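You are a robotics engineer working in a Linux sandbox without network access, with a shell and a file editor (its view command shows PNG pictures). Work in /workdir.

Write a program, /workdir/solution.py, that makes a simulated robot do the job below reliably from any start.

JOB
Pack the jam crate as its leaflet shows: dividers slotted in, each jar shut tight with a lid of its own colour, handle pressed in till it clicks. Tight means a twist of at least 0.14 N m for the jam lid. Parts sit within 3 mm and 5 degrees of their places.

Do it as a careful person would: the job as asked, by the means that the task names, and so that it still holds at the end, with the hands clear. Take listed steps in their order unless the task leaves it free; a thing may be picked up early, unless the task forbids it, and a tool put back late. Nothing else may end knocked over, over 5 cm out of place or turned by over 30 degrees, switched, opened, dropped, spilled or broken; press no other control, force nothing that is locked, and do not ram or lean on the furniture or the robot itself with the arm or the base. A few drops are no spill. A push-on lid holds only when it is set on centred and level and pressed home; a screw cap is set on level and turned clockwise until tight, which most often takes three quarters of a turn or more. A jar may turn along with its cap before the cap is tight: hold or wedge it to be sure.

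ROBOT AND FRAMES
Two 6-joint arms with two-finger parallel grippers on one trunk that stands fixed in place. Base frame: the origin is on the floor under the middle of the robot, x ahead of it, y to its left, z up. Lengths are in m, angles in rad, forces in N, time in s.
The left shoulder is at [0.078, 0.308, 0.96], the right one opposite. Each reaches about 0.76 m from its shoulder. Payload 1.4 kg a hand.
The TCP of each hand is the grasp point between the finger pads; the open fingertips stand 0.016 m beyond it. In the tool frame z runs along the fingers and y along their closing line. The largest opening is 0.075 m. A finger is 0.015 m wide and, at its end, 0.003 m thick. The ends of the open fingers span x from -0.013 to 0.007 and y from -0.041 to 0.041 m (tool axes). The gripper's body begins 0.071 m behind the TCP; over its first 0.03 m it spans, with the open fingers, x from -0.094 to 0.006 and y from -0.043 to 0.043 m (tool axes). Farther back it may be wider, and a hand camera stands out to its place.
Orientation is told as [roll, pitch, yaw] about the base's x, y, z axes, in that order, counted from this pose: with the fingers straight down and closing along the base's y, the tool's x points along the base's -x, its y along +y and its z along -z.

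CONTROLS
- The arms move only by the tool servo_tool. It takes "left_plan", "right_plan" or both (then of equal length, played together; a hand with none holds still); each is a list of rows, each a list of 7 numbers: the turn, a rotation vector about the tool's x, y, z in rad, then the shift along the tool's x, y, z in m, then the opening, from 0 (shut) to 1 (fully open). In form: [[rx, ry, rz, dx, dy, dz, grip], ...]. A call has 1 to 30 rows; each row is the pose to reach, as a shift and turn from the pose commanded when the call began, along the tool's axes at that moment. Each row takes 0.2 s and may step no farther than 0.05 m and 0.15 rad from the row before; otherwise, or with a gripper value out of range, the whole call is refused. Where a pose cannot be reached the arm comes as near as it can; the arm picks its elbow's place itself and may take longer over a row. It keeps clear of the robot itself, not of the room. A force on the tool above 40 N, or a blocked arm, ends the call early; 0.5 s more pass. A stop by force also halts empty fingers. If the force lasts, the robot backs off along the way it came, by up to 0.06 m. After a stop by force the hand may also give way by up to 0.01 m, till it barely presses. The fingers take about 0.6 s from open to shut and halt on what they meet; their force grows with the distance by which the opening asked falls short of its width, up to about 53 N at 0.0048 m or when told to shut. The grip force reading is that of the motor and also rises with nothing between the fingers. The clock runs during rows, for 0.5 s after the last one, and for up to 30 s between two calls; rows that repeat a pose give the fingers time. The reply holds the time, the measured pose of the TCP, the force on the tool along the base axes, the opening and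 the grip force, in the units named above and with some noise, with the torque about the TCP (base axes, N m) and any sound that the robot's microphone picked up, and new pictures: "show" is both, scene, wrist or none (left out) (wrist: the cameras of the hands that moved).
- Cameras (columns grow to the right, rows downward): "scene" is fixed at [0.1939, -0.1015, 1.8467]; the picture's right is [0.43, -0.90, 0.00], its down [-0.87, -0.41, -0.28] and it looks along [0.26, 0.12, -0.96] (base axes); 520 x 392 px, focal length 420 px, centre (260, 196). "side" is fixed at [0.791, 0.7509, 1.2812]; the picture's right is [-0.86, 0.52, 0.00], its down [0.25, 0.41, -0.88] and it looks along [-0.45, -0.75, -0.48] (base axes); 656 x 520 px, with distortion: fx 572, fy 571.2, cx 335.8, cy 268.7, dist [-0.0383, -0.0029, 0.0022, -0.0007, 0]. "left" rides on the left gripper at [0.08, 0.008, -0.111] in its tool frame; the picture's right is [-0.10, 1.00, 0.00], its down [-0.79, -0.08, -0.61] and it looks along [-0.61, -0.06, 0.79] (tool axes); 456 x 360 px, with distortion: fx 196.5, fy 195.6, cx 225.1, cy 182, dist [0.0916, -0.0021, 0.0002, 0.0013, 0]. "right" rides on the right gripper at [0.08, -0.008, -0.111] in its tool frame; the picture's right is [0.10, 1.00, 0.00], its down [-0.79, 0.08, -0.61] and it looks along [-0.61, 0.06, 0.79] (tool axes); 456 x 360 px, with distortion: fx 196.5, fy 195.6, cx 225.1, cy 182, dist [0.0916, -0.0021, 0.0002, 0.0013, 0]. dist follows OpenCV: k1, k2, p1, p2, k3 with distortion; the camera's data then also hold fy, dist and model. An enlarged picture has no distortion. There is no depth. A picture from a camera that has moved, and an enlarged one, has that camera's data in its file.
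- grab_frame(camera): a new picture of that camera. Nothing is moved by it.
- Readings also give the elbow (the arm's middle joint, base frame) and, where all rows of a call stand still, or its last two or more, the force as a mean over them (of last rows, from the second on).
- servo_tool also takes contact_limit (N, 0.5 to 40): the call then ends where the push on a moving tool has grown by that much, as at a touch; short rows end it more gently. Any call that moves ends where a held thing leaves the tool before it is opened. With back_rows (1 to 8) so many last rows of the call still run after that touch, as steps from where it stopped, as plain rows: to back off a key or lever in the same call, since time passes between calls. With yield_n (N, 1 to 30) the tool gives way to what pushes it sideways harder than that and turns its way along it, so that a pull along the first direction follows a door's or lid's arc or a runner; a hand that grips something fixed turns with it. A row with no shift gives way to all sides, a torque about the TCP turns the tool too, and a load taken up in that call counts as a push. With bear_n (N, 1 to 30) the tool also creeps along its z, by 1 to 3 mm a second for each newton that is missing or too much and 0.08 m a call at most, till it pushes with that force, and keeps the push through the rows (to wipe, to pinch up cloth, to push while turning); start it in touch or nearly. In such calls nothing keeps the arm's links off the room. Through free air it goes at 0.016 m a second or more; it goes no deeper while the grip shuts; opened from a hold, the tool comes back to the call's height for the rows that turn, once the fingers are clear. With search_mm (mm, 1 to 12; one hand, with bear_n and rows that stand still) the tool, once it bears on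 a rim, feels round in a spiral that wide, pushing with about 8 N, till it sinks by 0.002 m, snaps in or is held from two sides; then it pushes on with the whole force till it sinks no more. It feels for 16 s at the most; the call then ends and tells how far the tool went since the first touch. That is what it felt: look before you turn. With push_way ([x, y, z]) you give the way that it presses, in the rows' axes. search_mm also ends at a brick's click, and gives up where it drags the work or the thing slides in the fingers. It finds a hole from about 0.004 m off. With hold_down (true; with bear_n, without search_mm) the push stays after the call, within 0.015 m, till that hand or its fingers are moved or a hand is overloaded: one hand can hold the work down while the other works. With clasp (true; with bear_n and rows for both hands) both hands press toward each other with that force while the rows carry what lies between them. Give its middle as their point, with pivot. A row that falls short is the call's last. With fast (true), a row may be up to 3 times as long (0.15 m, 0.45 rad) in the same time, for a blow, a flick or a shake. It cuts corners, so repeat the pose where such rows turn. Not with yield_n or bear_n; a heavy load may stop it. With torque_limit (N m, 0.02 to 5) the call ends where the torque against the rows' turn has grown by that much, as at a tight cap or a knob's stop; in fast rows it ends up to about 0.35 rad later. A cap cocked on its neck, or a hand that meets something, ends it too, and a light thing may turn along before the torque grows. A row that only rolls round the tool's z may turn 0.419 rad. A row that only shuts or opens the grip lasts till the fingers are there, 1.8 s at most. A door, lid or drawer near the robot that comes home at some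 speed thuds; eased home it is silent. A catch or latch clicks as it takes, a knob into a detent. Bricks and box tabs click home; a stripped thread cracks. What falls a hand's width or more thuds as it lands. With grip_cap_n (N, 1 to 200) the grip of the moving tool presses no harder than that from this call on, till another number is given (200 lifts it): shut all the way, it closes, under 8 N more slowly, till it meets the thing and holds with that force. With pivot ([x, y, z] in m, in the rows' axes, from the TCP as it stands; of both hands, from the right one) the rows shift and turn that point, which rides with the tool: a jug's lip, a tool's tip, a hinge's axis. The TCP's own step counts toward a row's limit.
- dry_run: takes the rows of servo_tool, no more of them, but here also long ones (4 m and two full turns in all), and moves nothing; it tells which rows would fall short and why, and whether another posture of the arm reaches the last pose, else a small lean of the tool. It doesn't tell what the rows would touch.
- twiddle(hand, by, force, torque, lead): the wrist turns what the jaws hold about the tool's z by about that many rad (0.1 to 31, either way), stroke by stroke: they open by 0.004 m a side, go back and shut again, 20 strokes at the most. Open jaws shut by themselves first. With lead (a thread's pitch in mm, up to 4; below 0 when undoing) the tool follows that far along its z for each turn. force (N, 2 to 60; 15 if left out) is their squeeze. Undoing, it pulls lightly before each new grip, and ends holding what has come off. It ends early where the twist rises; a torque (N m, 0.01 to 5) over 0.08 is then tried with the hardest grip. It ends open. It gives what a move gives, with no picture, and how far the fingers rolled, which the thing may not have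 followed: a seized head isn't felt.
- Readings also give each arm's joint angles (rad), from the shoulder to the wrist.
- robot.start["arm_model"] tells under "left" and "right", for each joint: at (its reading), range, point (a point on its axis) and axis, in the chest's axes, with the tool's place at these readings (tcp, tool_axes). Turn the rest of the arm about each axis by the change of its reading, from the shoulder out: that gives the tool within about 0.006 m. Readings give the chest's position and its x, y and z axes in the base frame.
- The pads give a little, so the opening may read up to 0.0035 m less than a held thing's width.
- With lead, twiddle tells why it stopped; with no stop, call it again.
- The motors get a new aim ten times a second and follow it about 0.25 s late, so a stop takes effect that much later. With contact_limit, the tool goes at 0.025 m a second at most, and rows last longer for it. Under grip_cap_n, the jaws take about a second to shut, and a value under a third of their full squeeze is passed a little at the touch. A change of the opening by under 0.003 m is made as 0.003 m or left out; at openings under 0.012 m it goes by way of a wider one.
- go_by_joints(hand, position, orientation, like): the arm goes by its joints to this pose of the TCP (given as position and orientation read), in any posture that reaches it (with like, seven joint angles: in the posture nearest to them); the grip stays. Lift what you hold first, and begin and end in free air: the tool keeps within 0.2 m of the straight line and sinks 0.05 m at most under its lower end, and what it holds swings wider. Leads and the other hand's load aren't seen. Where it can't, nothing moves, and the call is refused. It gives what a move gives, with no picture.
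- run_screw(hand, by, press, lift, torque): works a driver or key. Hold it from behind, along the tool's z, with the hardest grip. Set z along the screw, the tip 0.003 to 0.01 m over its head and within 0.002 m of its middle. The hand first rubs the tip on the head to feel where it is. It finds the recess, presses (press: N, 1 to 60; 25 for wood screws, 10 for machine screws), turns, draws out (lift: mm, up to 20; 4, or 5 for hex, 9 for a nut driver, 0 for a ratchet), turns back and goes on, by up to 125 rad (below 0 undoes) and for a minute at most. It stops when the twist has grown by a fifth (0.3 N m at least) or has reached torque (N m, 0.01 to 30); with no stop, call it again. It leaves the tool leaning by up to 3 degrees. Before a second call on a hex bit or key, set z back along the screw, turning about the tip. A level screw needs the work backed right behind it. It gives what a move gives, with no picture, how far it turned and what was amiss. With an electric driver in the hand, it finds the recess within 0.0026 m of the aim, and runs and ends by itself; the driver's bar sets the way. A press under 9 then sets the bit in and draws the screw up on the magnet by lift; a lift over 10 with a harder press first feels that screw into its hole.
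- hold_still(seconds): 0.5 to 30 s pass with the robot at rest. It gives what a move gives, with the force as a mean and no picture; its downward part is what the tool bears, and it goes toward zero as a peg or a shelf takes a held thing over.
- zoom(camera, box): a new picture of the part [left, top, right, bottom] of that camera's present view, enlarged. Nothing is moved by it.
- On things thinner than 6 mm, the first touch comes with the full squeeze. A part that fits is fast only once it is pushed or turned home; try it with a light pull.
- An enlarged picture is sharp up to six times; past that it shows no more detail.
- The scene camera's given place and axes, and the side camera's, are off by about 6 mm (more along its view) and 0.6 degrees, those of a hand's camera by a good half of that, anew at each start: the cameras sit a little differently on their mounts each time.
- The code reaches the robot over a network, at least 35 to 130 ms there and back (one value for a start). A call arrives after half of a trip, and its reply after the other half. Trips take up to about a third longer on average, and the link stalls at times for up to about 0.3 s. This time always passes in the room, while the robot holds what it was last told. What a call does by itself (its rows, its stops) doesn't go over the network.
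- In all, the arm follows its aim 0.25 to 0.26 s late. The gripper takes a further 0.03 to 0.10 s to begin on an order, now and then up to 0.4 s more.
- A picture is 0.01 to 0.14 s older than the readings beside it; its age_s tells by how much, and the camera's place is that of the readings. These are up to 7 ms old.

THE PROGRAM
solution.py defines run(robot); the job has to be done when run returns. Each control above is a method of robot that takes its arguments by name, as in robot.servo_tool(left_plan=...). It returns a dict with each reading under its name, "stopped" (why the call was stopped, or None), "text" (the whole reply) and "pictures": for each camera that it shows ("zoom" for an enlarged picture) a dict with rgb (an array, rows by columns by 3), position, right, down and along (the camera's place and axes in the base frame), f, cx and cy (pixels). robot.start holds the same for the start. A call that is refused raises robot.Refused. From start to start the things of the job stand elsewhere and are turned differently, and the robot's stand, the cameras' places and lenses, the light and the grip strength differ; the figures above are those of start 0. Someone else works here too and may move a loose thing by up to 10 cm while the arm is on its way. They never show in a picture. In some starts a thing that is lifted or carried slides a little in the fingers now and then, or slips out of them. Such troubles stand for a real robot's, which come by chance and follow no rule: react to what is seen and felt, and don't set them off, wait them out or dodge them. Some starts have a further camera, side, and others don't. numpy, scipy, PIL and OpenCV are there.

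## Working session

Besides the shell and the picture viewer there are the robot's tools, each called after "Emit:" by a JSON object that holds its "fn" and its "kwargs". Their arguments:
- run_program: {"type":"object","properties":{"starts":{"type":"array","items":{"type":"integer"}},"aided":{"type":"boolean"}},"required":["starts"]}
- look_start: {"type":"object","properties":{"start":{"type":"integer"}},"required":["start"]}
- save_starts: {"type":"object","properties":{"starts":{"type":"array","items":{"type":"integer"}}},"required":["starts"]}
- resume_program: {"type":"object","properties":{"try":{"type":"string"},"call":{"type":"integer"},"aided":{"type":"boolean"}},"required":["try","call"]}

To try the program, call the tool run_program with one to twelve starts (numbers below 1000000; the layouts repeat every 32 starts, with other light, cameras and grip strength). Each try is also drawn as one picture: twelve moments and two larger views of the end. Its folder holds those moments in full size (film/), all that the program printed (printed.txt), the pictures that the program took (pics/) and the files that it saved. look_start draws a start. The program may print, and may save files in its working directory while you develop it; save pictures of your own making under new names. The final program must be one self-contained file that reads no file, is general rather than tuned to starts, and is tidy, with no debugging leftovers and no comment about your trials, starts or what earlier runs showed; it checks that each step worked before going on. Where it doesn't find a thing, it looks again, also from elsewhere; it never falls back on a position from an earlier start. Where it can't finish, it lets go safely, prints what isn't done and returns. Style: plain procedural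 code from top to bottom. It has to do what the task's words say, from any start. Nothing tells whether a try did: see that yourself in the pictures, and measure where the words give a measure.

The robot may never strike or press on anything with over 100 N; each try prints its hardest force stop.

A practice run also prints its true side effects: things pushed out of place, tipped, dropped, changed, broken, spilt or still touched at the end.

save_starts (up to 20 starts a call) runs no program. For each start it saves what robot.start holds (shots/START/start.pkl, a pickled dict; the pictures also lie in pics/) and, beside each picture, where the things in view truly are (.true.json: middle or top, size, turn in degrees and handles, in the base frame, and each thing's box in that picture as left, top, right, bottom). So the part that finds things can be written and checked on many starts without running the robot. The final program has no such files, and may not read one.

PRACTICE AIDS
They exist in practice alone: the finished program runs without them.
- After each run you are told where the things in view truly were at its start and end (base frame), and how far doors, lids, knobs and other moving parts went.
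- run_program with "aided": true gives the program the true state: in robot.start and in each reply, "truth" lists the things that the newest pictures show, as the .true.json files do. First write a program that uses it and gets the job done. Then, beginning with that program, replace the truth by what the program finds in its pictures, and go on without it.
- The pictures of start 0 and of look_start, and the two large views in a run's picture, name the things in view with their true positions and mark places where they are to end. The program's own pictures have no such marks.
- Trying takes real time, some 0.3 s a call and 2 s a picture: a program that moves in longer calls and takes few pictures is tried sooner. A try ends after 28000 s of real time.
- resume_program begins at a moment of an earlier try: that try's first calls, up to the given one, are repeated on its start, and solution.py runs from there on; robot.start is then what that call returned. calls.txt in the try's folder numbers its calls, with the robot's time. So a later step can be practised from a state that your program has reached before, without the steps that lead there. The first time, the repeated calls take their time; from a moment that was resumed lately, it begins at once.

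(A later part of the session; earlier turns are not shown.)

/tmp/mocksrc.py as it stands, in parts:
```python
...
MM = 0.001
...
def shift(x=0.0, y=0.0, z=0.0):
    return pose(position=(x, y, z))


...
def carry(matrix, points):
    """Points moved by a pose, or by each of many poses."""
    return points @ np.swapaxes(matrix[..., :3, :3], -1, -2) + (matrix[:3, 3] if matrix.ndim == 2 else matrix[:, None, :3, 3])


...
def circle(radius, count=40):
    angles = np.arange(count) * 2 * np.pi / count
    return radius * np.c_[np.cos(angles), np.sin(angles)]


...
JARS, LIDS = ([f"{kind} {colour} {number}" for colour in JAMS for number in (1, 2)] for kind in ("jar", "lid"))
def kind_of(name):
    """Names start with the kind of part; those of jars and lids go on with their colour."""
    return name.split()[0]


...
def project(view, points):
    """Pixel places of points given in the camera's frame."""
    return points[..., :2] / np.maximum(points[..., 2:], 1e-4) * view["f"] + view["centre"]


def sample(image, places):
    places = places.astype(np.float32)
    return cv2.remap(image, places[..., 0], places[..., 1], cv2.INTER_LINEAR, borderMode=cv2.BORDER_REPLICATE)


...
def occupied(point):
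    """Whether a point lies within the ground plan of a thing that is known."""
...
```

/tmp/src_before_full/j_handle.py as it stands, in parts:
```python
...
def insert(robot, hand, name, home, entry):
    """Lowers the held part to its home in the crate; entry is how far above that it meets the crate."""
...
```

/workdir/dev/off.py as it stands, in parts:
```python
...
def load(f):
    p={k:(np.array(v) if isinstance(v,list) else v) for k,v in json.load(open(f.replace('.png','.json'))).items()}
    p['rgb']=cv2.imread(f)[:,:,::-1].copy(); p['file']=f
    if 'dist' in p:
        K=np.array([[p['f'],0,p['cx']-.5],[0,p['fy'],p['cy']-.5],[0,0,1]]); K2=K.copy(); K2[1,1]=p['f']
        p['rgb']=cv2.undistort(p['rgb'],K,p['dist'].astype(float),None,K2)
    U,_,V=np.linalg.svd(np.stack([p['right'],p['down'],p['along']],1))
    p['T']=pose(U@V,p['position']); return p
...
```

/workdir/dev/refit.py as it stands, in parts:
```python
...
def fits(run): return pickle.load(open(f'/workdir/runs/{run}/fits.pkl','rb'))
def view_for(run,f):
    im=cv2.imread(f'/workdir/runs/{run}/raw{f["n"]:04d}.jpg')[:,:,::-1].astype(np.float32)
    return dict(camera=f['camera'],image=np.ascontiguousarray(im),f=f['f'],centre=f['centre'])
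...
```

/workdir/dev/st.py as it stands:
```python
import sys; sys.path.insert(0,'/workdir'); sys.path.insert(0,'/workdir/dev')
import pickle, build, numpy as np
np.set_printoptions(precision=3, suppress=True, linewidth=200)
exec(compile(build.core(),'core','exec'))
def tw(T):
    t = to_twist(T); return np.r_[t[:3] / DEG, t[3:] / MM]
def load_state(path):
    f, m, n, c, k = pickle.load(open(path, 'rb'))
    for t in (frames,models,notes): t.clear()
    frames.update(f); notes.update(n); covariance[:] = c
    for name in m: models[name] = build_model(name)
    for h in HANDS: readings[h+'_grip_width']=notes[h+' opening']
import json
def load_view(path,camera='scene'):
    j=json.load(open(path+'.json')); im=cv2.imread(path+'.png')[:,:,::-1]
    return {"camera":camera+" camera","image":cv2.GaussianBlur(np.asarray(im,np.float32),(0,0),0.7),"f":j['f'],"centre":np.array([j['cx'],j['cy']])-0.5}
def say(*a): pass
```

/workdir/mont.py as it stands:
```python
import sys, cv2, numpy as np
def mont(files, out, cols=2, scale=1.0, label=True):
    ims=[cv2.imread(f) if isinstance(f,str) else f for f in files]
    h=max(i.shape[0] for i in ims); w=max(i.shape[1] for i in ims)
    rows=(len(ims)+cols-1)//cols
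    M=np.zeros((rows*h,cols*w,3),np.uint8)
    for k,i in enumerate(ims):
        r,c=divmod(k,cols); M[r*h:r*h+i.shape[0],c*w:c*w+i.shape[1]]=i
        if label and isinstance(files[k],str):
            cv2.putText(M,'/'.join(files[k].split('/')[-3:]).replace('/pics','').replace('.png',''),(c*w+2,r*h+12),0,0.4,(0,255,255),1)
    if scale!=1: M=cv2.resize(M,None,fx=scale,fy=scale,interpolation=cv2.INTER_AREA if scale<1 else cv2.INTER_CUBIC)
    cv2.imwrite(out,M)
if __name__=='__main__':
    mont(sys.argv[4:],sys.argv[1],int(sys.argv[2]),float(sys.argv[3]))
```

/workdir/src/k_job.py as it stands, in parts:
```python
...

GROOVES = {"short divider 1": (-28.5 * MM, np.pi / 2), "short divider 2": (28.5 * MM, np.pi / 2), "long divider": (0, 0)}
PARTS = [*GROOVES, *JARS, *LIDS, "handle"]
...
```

View /workdir/v/a.jpg

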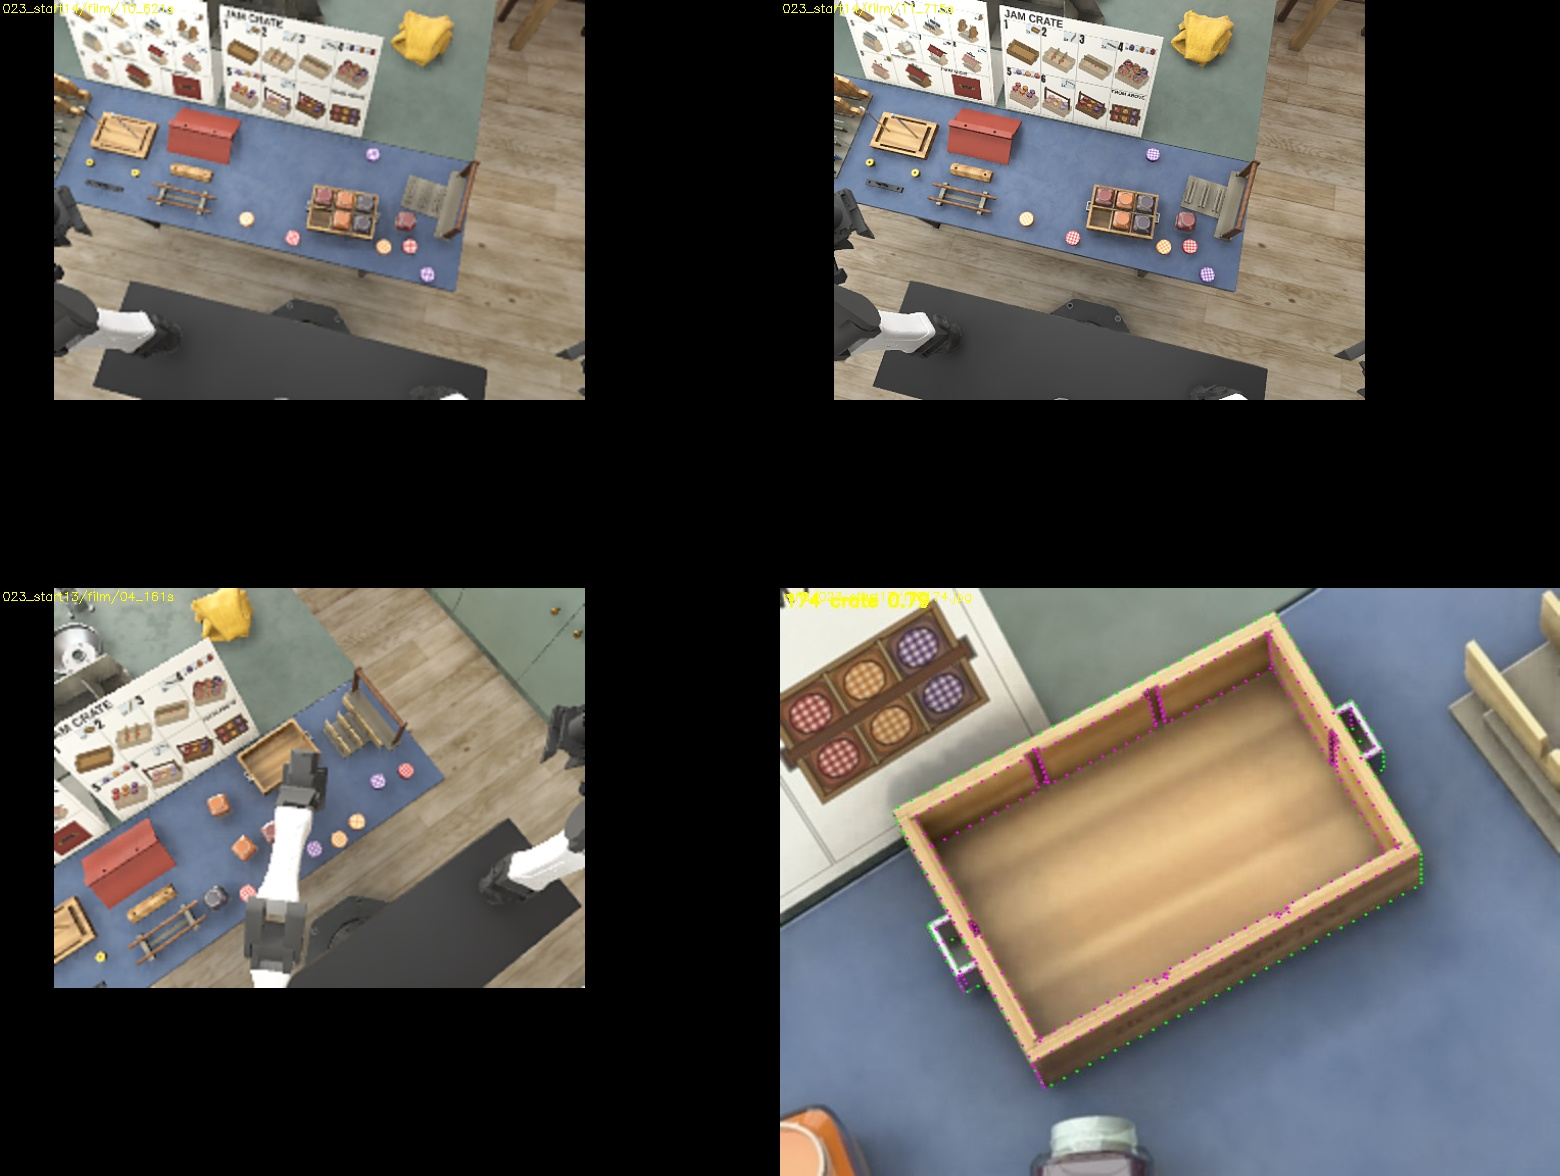

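```bash
cd /workdir
for s in 8 10 15 5; do echo "== $s"; awk '/PLAN long/{c++} c==1' runs/023_start$s/trace.txt | awk '{print} /LEFT AT|SETBACK/{exit}' | grep -v "bare\|scene\|rack" | awk '/lower/{n++; if(n%4!=1) next} {print}' | cut -c1-140 | sed 's/fit right //;s/long divider/long/' | head -32; done
```

```text
== 8
[204 197s] PLAN long -> crate right cost 3.1 pitch 7 [0. 0.]
[209 200s] long q 0.89 n 89 moved [-0.2  0.  -0.  -0.4 -0.4  0.2] other 0.89 
[211 202s] long q 0.92 n 102 moved [ 0.   0.1 -0.1 -0.4 -0.7  0.2]  
[217 207s] long q 0.85 n 102 moved [0.2 0.1 0.  0.4 0.6 0.8]  
[217 207s] before close [ 0.2 -0.1  0.1 -0.1 -1.3  0.7]
[218 208s] width 0.003
[221 211s] long q 0.89 n 62 moved [ 2.  -3.4 -0.2  2.2  1.4 -0.5] other 0.79 
[221 211s] SLIPPED long
[221 211s] deliver long crate 0.0
[223 215s] long q 0.62 n 56 moved [-0.4  0.3  0.4 -1.1 -0.9  1.7] other 0.51 
[223 215s] SLIPPED long
[224 215s] crate q 0.76 n 376 moved [-0.1 -0.1  0.2 -0.9 -1.3 -0. ] other 0.76 
[226 217s] crate q 0.80 n 360 moved [-0.1 -0.1  0.1 -0.5 -0.5 -0.7]  
[227 217s] long q 0.60 n 56 moved [-0.2 -0.2  0.1 -0.5 -0.6  3.2] other 0.64 
[232 222s] settled [-0.3 -0.1 -0.1 -0.2 -0.5 38.5]
[233 223s] lower [-0.1 -0.2  0.   1.2 -0.2 40.6] lag 5.1 [11.0, 5.0, -0.1]
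[237 226s] lower [-0.  -0.  -0.1 -0.4 -0.2 33.4] lag 7.5 [-0.9, 0.4, 1.1]
[242 230s] crate q 0.75 n 319 moved [-0.1  0.1 -0.   0.  -1.2 -1.8] other 0.76 
[242 230s] down [ 0.4 -0.4  0.2  0.1  0.6  4.3] [0.6, 0.8, 9.3]
[248 238s] crate q 0.76 n 425 moved [ 0.1  0.1 -0.1  1.1  0.3 -0.1] other 0.76 
[249 238s] long q 0.80 n 89 moved [-0.3  0.9  1.2 -0.2 -1.6  1.9] other 0.81 
[249 238s] LEFT AT long [ 0.   0.5  0.8 -0.  -1.   0.7]
== 10
[120 120s] PLAN long -> crate right cost 3.1 pitch 7 [0. 0.]
[125 123s] long q 0.96 n 102 moved [-0.1  0.  -0.  -0.1 -0.1  0.3] other 0.96 
[127 126s] long q 0.93 n 102 moved [0.  0.1 0.1 0.3 0.8 0.2]  
[132 130s] long q 0.88 n 75 moved [-0.1  0.   0.2  0.1  1.3  0.2]  
[132 130s] before close [-0.1 -0.2 -0.1 -0.3 -1.2 -0.3]
[133 131s] width 0.0029
[136 133s] long q 0.90 n 62 moved [ 2.3 -3.9 -0.2  2.5  1.6 -1.2] other 0.68 
[136 133s] SLIPPED long
[136 133s] deliver long crate 0.0
[138 137s] long q 0.65 n 62 moved [-0.3  0.   0.4  0.  -1.1  0.8] other 0.65 
[139 137s] crate q 0.78 n 374 moved [-0.   0.1  0.  -1.   0.   0.9] other 0.78 
[141 139s] crate q 0.77 n 367 moved [-0.2 -0.1 -0.2  0.8 -0.1 -2.2]  
[142 139s] long q 0.65 n 43 moved [-0.2 -0.   0.4  0.1 -0.7  0.9] other 0.60 
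[150 146s] settled [ 0.2  0.  -0.  -0.1  0.5 38. ]
[151 147s] lower [ 0.1  0.  -0.  -0.1  0.1 37.6] lag 2.6 [-1.1, -0.2, 1.1]
[157 152s] crate q 0.73 n 372 moved [-0.1  0.1 -0.1 -0.3 -0.7 -3.3] other 0.72 
[157 152s] down [-0.6  0.3 -0.   1.5  0.9 19.4] [-8.8, -6.3, 14.6]
[163 160s] crate q 0.71 n 431 moved [ 0.2  0.  -0.1  1.9  0.1  1.8] other 0.71 
[164 160s] long q 0.76 n 106 moved [-0.6  8.   0.2 -2.5 -0.2 21.3] other 0.11 
[164 160s] SLIPPED long
[164 160s] LEFT AT long [-0.5  7.7  0.4 -2.1 -0.6 20.5]
== 15
[136 134s] PLAN long -> crate right cost 3.1 pitch 7 [0. 0.]
[141 137s] long q 0.91 n 87 moved [-0.5  0.1  0.  -0.  -0.4  0.4] other 0.91 
[143 140s] long q 0.91 n 89 moved [-0.1  0.1  0.  -0.4 -0.1  0.3]  
[148 143s] long q 0.83 n 89 moved [-0.   0.1  0.1 -0.5  1.4  0.3]  
[148 143s] before close [ 0.1 -0.2  0.2 -0.2 -1.4  1.1]
[149 144s] width 0.003
[152 146s] long q 0.88 n 50 moved [ 0.6  0.   0.1 -0.   0.4  0. ] other 0.89 
[152 146s] deliver long crate 0.0
[154 150s] long q 0.75 n 50 moved [-0.3  0.2  0.1 -0.1 -0.6  0.4] other 0.80 
[155 150s] crate q 0.80 n 346 moved [-0.2  0.1  0.1 -2.2  0.2 -0. ] other 0.80 
[157 152s] crate q 0.78 n 337 moved [-0.1  0.   0.  -0.  -0.1 -0.4]  
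[158 152s] long q 0.77 n 50 moved [-0.2  0.2  0.  -0.2 -0.5  0.4] other 0.83 
[161 155s] settled [ 0.1 -0.2 -0.   0.1  0.7 39.4]
[162 156s] lower [-0.1 -0.2  0.1  1.1 -1.  36.5] lag 0.1 [-1.6, -1.1, -0.4]
[166 159s] lower [-0.3 -0.2 -0.1  1.8 -0.7 34.6] lag 10.2 [-3.7, -2.2, 2.4]
[170 162s] lower [ 0.   0.   0.1  1.3 -1.4 34.8] lag 12.8 [-0.3, -0.4, 4.2]
[174 165s] lower [-0.1 -0.1 -0.  -1.3 -1.4 33.5] lag 13.9 [-2.6, -0.7, 3.9]
[178 168s] lower [-0.3  0.1 -0.1  0.5 -0.1 31. ] lag 13.8 [2.2, -0.7, 4.4]
[183 172s] crate q 0.79 n 320 moved [-0.2  0.   0.2 -0.8 -1.6 -2.1] other 0.79 
[183 172s] down [-0.3 -0.  -0.2  0.1 -0.5 21.9] [1.5, -0.2, 20.5]
[189 180s] crate q 0.65 n 450 moved [ 0.1 -0.  -0.9  2.8 -8.2  0.4] other 0.64 
[190 180s] long q 0.73 n 101 moved [-1.9 -7.1 -0.3  1.4 -1.4 18.2] other 0.17 
[190 180s] SLIPPED long
[190 180s] LEFT AT long [-1.8 -6.8 -0.5  1.3 -1.6 17.8]
== 5
[144 142s] PLAN long -> crate right cost 3.1 pitch 7 [0. 0.]
[149 145s] long q 1.00 n 89 moved [-0.9 -0.  -0.1  0.   0.4  0. ] other 1.00 
[151 147s] long q 0.96 n 75 moved [-0.4  0.   0.1  0.4  0.7  0.6]  
[155 150s] long q 0.88 n 73 moved [-0.3  0.1  0.2 -0.4  1.1 -0.1]  
[155 150s] before close [-0.1 -0.4 -0.  -0.3 -1.2  0.9]
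[156 151s] width 0.0029
[159 154s] long q 0.91 n 62 moved [ 2.4 -3.2 -0.1  2.8  1.7 -1.6] other 0.64 
[159 154s] SLIPPED long
[159 154s] deliver long crate 0.6
[161 158s] long q 0.60 n 43 moved [-0.   0.   0.6 -0.  -0.5  1.6] other 0.62 
[162 158s] crate q 0.78 n 368 moved [-0.2 -0.   0.3 -1.3 -0.9  0.1] other 0.78 
[164 160s] crate q 0.77 n 356 moved [-0.   0.   0.  -0.2 -0.4 -0.2]  
[165 160s] long q 0.71 n 62 moved [-0.4 -0.   0.1 -0.  -1.   0.8] other 0.62 
[167 162s] settled [ 0.1 -0.1  0.1 -0.6  0.1 37.5]
[168 163s] lower [ 0.2 -0.   0.2  0.   1.3 35.6] lag 1.1 [-10.1, -9.5, -0.5]
[173 167s] crate q 0.78 n 319 moved [-0.1 -0.1 -0.3 -2.2  0.5 -0.8] other 0.78 
[173 167s] down [ 0.3 -0.4 -0.   0.6  0.5 -0.7] [-1.3, 0.0, 9.1]
[179 174s] crate q 0.74 n 394 moved [ 0.1 -0.2 -0.5  1.5  0.5  0.4] other 0.74 
[180 174s] long q 0.72 n 92 moved [-0.4 -0.1 -0.2  0.  -0.4 -0.2] other 0.75 
[180 174s] LEFT AT long [-0.1 -0.1 -0.1 -0.  -0.1 -0. ]
```

```bash
cd /workdir && python3 mont.py v/a.jpg 3 0.85 runs/023_start10/fit0{132,136,138}.jpg runs/023_start15/fit0{148,152,154}.jpg
```

```text
(no output)
```

View /workdir/v/a.jpg

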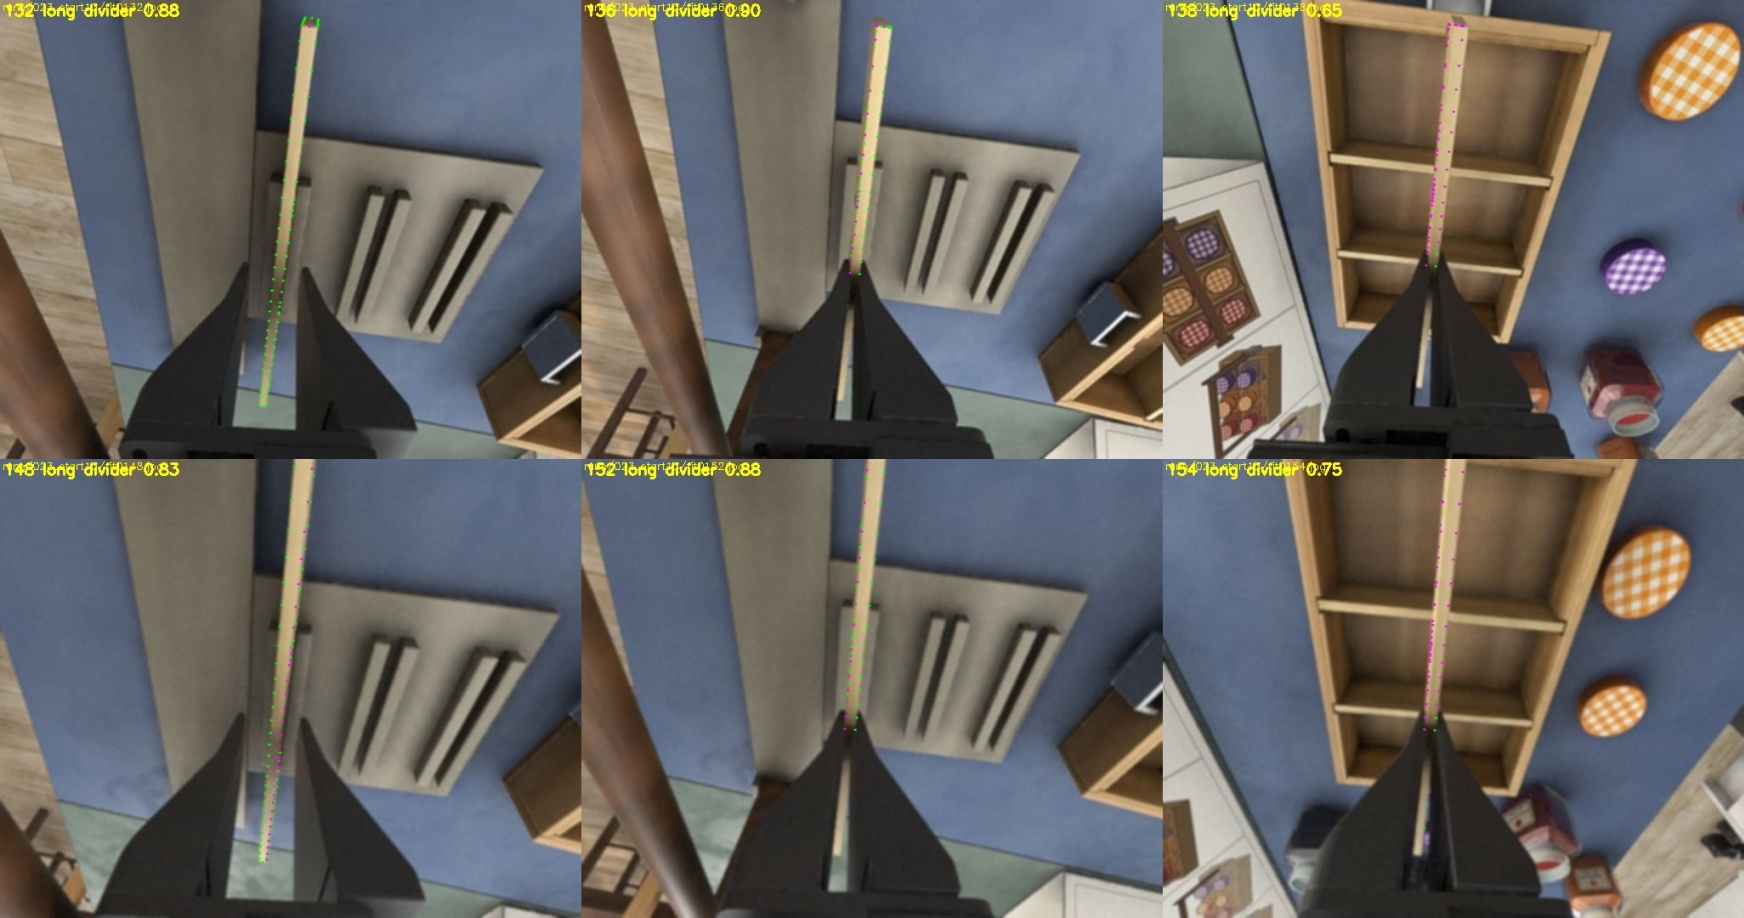

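```bash
cd /workdir && grep -B9 "SETBACK 1 " runs/023_start34/trace.txt | cut -c1-150; echo; grep -B9 "SETBACK 3 " runs/023_start12/trace.txt | cut -c1-150; echo; grep -B7 "SETBACK 3 " runs/023_start13/trace.txt | cut -c1-150; echo; for s in 7 8; do sed -n 1,60p runs/023_start$s/trace.txt | grep "pattern.*0.014\|fit scene lid" | cut -c1-60 | tr '\n' ';' | sed 's/ 0.014[0-9]*//g;s/fit scene//g;s/ n 84[^;]*//g'; echo; done; grep -h "pattern.* 0.014" runs/023_*/trace.txt | awk '{print $4}' | sort -n | uniq -c | awk '{printf "%s:%s ",$2,$1}'
```

```text
[552 545s] LEFT AT lid orange 2 [ 0.   0.1  0.   0.4  0.2 -0.3]
[552 545s] checkpoint
[552 545s] PLAN lid red 1 -> jar red 2 left cost 0.2 pitch 10 [0. 0.]
[554 551s] bare {}
[555 551s] fit scene crate q 0.72 n 536 moved [-0.1 -0.1 -0.3  0.7  1.7  1. ] other 0.72 
[556 551s] fit left  lid red 1 q 0.84 n 84 moved [-0.2  0.3  0.  -1.9 -0.9  0.1] other 0.84 
[558 552s] fit left  lid red 1 q 0.80 n 84 moved [ 0.   0.1  0.1 -0.9 -0.8 -0. ]  
[566 559s] fit left  lid red 1 q 0.67 n 84 moved [ 0.   0.2  0.   1.   1.9 -1. ]  
[566 559s] before close [ 0.7 -0.6  0.1 -0.3 -3.6 -2.8]
[568 561s] SETBACK 1 False

[518 516s] fit left  crate q 0.79 n 215 moved [-0.2  0.1  0.   0.6  0.1  1.3] other 0.79 
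[519 516s] fit left  jar purple 2 q 0.66 n 154 moved [ 0.5 -0.1  1.1  0.1  0.   0.3] other 0.67 
[519 516s] LEFT AT jar purple 2 [ 0.2 -0.   1.  -0.  -0.4  0. ]
[519 516s] checkpoint
[519 516s] PLAN lid red 1 -> jar red 1 right cost 0.1 pitch 10 [0. 0.]
[522 527s] bare {}
[523 527s] fit scene crate q 0.76 n 680 moved [-0.   0.   0.1  0.2  0.1  0.7] other 0.76 
[524 527s] fit right lid red 1 q 0.81 n 84 moved [-0.3  0.  -0.1 -2.4  3.  -2.7] other 0.81 
[526 529s] fit right lid red 1 q 0.88 n 84 moved [-0.1  0.2  0.  -0.7 -0.1 -1.1]  
[527 530s] SETBACK 3 False

[318 278s] lower [-0.  -0.2  0.2  0.8 -0.6 33.2] lag 1.4 [-0.5, -0.1, 0.9]
[319 279s] lower [-0.2  0.3  0.2 -0.2 -0.4 29.2] lag 0.4 [-2.0, -1.8, 0.5]
[322 282s] fit right crate q 0.81 n 341 moved [-0.1 -0.1  0.1 -0.4 -0.9 -1.4] other 0.81 
[322 282s] down [-0.2 -0.3 -0.   0.5  0.2  4.8] [-5.8, -3.6, 12.8]
[328 289s] fit right crate q 0.76 n 367 moved [-0.2  0.1 -0.   1.3 -0.1 -0.6] other 0.76 
[329 289s] fit right short divider 1 q 0.84 n 35 moved [-0.1  0.1 -0.1  0.1 -0.3 -0.2] other 0.83 
[329 289s] LEFT AT short divider 1 [ 0.   0.  -0.1  0.  -0.1 -0.1]
[329 289s] SETBACK 3 False

[12 8s] pattern 0.25;[12 8s]  lid purple 1 q 0.49;[13 8s] pattern 0.29;[13 8s]  lid purple 2 q 0.45;[14 8s] pattern 0.17;[15 8s] pattern 0.11;[16 8s] pattern 0.46;[16 8s]  lid red 1 q 0.59;[17 8s] pattern 0.30;[17 8s]  lid red 2 q 0.56;[18 8s] pattern 0.05;[19 8s] pattern 0.01;[20 8s] pattern 0.02;[21 8s] pattern 0.01;[22 8s] pattern 0.62;[22 8s]  lid orange 1 q 0.09;[23 8s] pattern 0.78;[23 8s]  lid orange 1 q 0.08;[24 8s] pattern 0.02;[25 8s] pattern 0.25;[26 8s] pattern 0.50;[26 8s]  lid orange 1 q 0.12;[27 8s] pattern 0.44;[27 8s]  lid orange 1 q 0.10;[28 8s] pattern 0.16;[31 20s] pattern 0.29;[32 20s] pattern 0.03;[33 20s] pattern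 0.00;[34 20s] pattern 0.00;[35 20s] pattern 0.19;[36 20s] pattern 0.18;[37 20s] pattern 0.09;[38 20s] pattern 0.05;[39 20s] pattern 0.07;[40 20s] pattern 0.00;[41 20s] pattern 0.09;[42 20s] pattern 0.04;
[12 8s] pattern 0.49;[12 8s]  lid purple 1 q 0.55;[13 8s] pattern 0.36;[13 8s]  lid purple 2 q 0.55;[14 8s] pattern 0.29;[14 8s]  lid orange 1 q 0.75;[15 8s] pattern 0.71;[15 8s]  lid red 1 q 0.66;[16 8s] pattern 0.24;[17 8s] pattern 0.37;[17 8s]  lid red 2 q 0.65;[18 8s] pattern 0.08;[19 8s] pattern 0.04;[20 8s] pattern 0.05;[21 8s] pattern 0.02;[22 8s] pattern 0.53;[22 8s]  lid orange 2 q 0.08;[23 8s] pattern 0.02;[24 8s] pattern 0.22;[24 8s]  lid orange 2 q 0.00 n 44 moved [ 0.  0. -0;[25 8s] pattern 0.03;[26 8s] pattern 0.02;[27 8s] pattern 0.02;[28 8s] pattern 0.77;[28 8s]  lid orange 2 q 0.13;[29 8s] pattern 0.02;[32 22s] pattern 0.21;[33 22s] pattern 0.04;[34 22s] pattern 0.00;[35 22s] pattern 0.00;[36 22s] pattern 0.12;[37 22s] pattern 0.28;[38 22s] pattern 0.06;[39 22s] pattern 0.06;[40 22s] pattern 0.11;[41 22s] pattern 0.12;[44 26s] pattern 0.23;
0.00:7 0.01:3 0.02:7 0.03:3 0.04:5 0.05:4 0.06:3 0.07:2 0.08:1 0.09:4 0.10:2 0.11:3 0.12:2 0.13:1 0.15:1 0.16:1 0.17:1 0.18:3 0.19:2 0.20:2 0.21:1 0.22:1 0.23:2 0.24:1 0.25:3 0.28:1 0.29:4 0.30:1 0.31:2 0.32:1 0.33:5 0.34:1 0.35:2 0.36:6 0.37:6 0.38:1 0.39:3 0.40:1 0.41:6 0.42:6 0.43:1 0.44:3 0.45:3 0.46:2 0.47:1 0.48:2 0.49:3 0.50:2 0.51:1 0.53:3 0.57:1 0.62:2 0.63:3 0.66:1 0.67:1 0.71:1 0.77:1 0.78:1 0.79:1 0.95:1 
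```

```bash
cd /workdir && python3 mont.py v/a.jpg 6 0.5 runs/023_start7/pics/0{15,16,17,18,19,20}_zoom.png runs/023_start8/pics/0{15,16,17,18,19,20}_zoom.png; grep -n "lid orange" runs/023_start7/trace.txt | grep -v REJ | head -5 | cut -c1-100;  grep -n "lid orange 2" runs/023_start8/trace.txt | grep -v REJ | head -3 | cut -c1-100
```

```text
46:[29 20s] MISSING ['lid orange 1', 'lid orange 2']
48:[31 20s] fit right lid orange 1 q 0.76 n 84 moved [ 0.6 -1.6 -0.  -0.8 -9.3 10.4]  
62:[44 24s] MISSING ['lid orange 2']
75:[59 34s] MISSING ['lid orange 2']
89:[73 38s] MISSING ['lid orange 2']
47:[30 22s] MISSING ['lid orange 2']
59:[42 26s] MISSING ['lid orange 2']
61:[44 26s] fit right lid orange 2 q 0.76 n 84 moved [ 1.2  1.6 -0.1 -1.2 -0.1 -4. ]  
```

View /workdir/v/a.jpg

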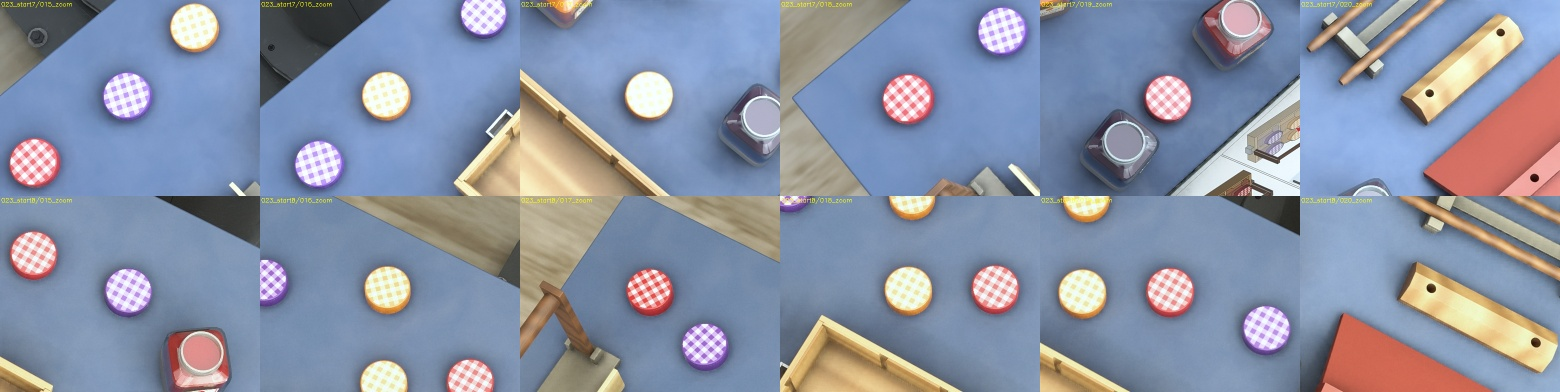

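```bash
cd /workdir && cat > /tmp/t3.py <<'E'
import sys,glob; sys.path.insert(0,'/workdir/dev')
from refit import *
D=[]
for r in sorted(glob.glob('/workdir/runs/02[13]_start*')):
    run=r.split('/')[-1]
    for f in fits(run):
        if kind_of(f['name']) in('jar','lid') and f['parent'] is None and f['q']>0.4 and (f['camera'][0]=='s' or np.linalg.norm(f['placed'][:3,3])>.15):
            v=view_for(run,f); P=f['placed']@shift(1.5*MM,-1*MM)
            def S(radii,hs): 
                pts=np.array([np.insert(circle(a*MM),2,h*MM,axis=1) for a in radii for h in hs]); return sample(v['image'],project(v,carry(P,pts)))
            lid=kind_of(f['name'])=='lid'
            D.append(dict(run=run,n=f['n'],name=f['name'],cam=f['camera'][0],top=S((2,4,6,8,10),(14 if lid else 58,)),all=S((4,7,10,13,16),(2,8,14) if lid else (30,44,58))))
pickle.dump(D,open('/tmp/col.pkl','wb')); print(len(D))
E
python3 /tmp/t3.py; cat > /tmp/t4.py <<'E'
import pickle,numpy as np
np.set_printoptions(precision=2,suppress=True,linewidth=200)
D=pickle.load(open('/tmp/col.pkl','rb'))
def feats(d):
    c=d['top'].reshape(-1,3); r,g,b=np.median(c,0)
    a=d['all'].reshape(-1,3); sat=np.ptp(a,axis=1); R,G,B=np.median(a[sat>=np.percentile(sat,70)],0)
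    return [r/b,(g-b)/max(r-b,1),R/B,np.degrees(np.arctan2(G-B,R-G))]
for kind in('jar','lid'):
  for col in('red','orange','purple'):
    for cam in('s','lr'):
        X=np.array([feats(d) for d in D if d['name'].startswith(kind+' '+col) and d['cam'] in cam]); print(kind,col,cam,len(X),*[np.percentile(x,[0,5,50,95,100]) for x in X.T])
E
python3 /tmp/t4.py
```

```text
1221
jar red s 73 [1.17 1.28 1.47 1.75 2.52] [-0.39 -0.08  0.01  0.12  0.13] [1.18 1.31 1.5  1.77 2.58] [-14.57  -4.36   0.5    7.01   7.16]
jar red lr 111 [0.98 1.11 1.63 3.94 5.38] [-3.24 -0.13  0.04  0.29  1.  ] [1.21 1.33 2.08 4.04 5.32] [-11.76  -2.57   2.64   8.71  18.07]
jar orange s 78 [1.2  1.38 1.71 2.45 4.73] [0.34 0.35 0.44 0.63 0.71] [1.25 1.49 1.75 2.49 4.8 ] [27.15 28.77 36.31 46.88 53.83]
jar orange lr 105 [1.03 1.09 1.58 6.01 7.29] [0.02 0.28 0.39 0.68 1.08] [1.41 1.62 2.77 5.96 9.28] [23.6  26.14 30.9  41.41 45.71]
jar purple s 83 [0.87 0.95 1.   1.05 1.06] [-23.41 -13.79  -5.54  -1.3   -1.02] [0.87 0.95 1.01 1.05 1.07] [-104.78  -74.24  -42.25  -30.08   32.18]
jar purple lr 122 [0.71 0.91 1.04 1.25 1.34] [-30.1  -12.75  -0.54   1.31   6.97] [0.71 0.91 1.1  1.27 1.52] [-173.75 -125.79   35.94  154.29  179.5 ]
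lid red s 125 [1.12 1.23 1.43 1.66 1.73] [-0.43 -0.04  0.04  0.12  0.12] [1.39 1.6  1.99 3.11 4.01] [-7.92 -1.34  0.82  4.12  4.71]
lid red lr 92 [1.02 1.18 1.4  1.93 1.96] [-0.35 -0.14  0.02  0.19  0.82] [1.16 1.39 1.79 4.15 4.93] [-9.18 -4.2   0.6   6.09 12.65]
lid orange s 121 [1.12 1.13 1.39 1.65 1.78] [0.54 0.62 0.77 0.89 1.26] [1.32 1.33 1.71 2.95 3.13] [43.42 46.67 59.33 68.11 77.53]
lid orange lr 107 [1.02 1.22 1.55 2.26 2.44] [0.46 0.48 0.55 0.93 1.06] [ 1.28  1.59  2.2   6.96 11.3 ] [35.34 36.79 44.45 61.25 83.09]
lid purple s 110 [0.86 0.88 0.92 0.95 0.96] [-59.37 -50.81 -43.59 -38.26 -17.42] [0.73 0.78 0.83 0.85 0.89] [-70.83 -66.28 -62.53 -58.5  -57.43]
lid purple lr 94 [0.81 0.84 0.94 1.02 1.08] [-58.59 -46.57 -29.86  -3.51  -0.8 ] [0.73 0.75 0.85 0.97 1.07] [-80.2  -75.11 -63.21 -49.54  81.42]
```

```bash
cd /workdir && ls && wc -l src/* && cat build.py
```

```text
build.py
dev
lay.py
mont.py
pics
runs
shots
solution.py
src
start0
t1.py
t10.py
t11.py
t12.py
t13.py
t2.py
t3.py
t4.py
t5.py
t6.py
t7.py
t8.py
t9.py
v
   86 src/a_base.py
  106 src/b_solids.py
   95 src/c_parts.py
  128 src/d_fit.py
   44 src/e_arm.py
  151 src/f_filter.py
  282 src/g_look.py
  209 src/h_move.py
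  192 src/i_plan.py
  270 src/j_handle.py
  174 src/k_job.py
 1737 total
import glob,sys,re
def core(): return '\n\n\n'.join(open(f).read().strip('\n') for f in sorted(glob.glob('/workdir/src/*.py')))+'\n'
if __name__=='__main__':
    s=core()
    if sys.argv[1:]==['--final']: s=''.join(l for l in s.splitlines(True) if '#DEV' not in l)
    else:
        for f in sys.argv[1:]: s+='\n\n'+open('/workdir/dev/'+f).read()
    open('/workdir/solution.py','w').write(s); compile(s,'solution.py','exec'); print(len(s.splitlines()),'lines')
```

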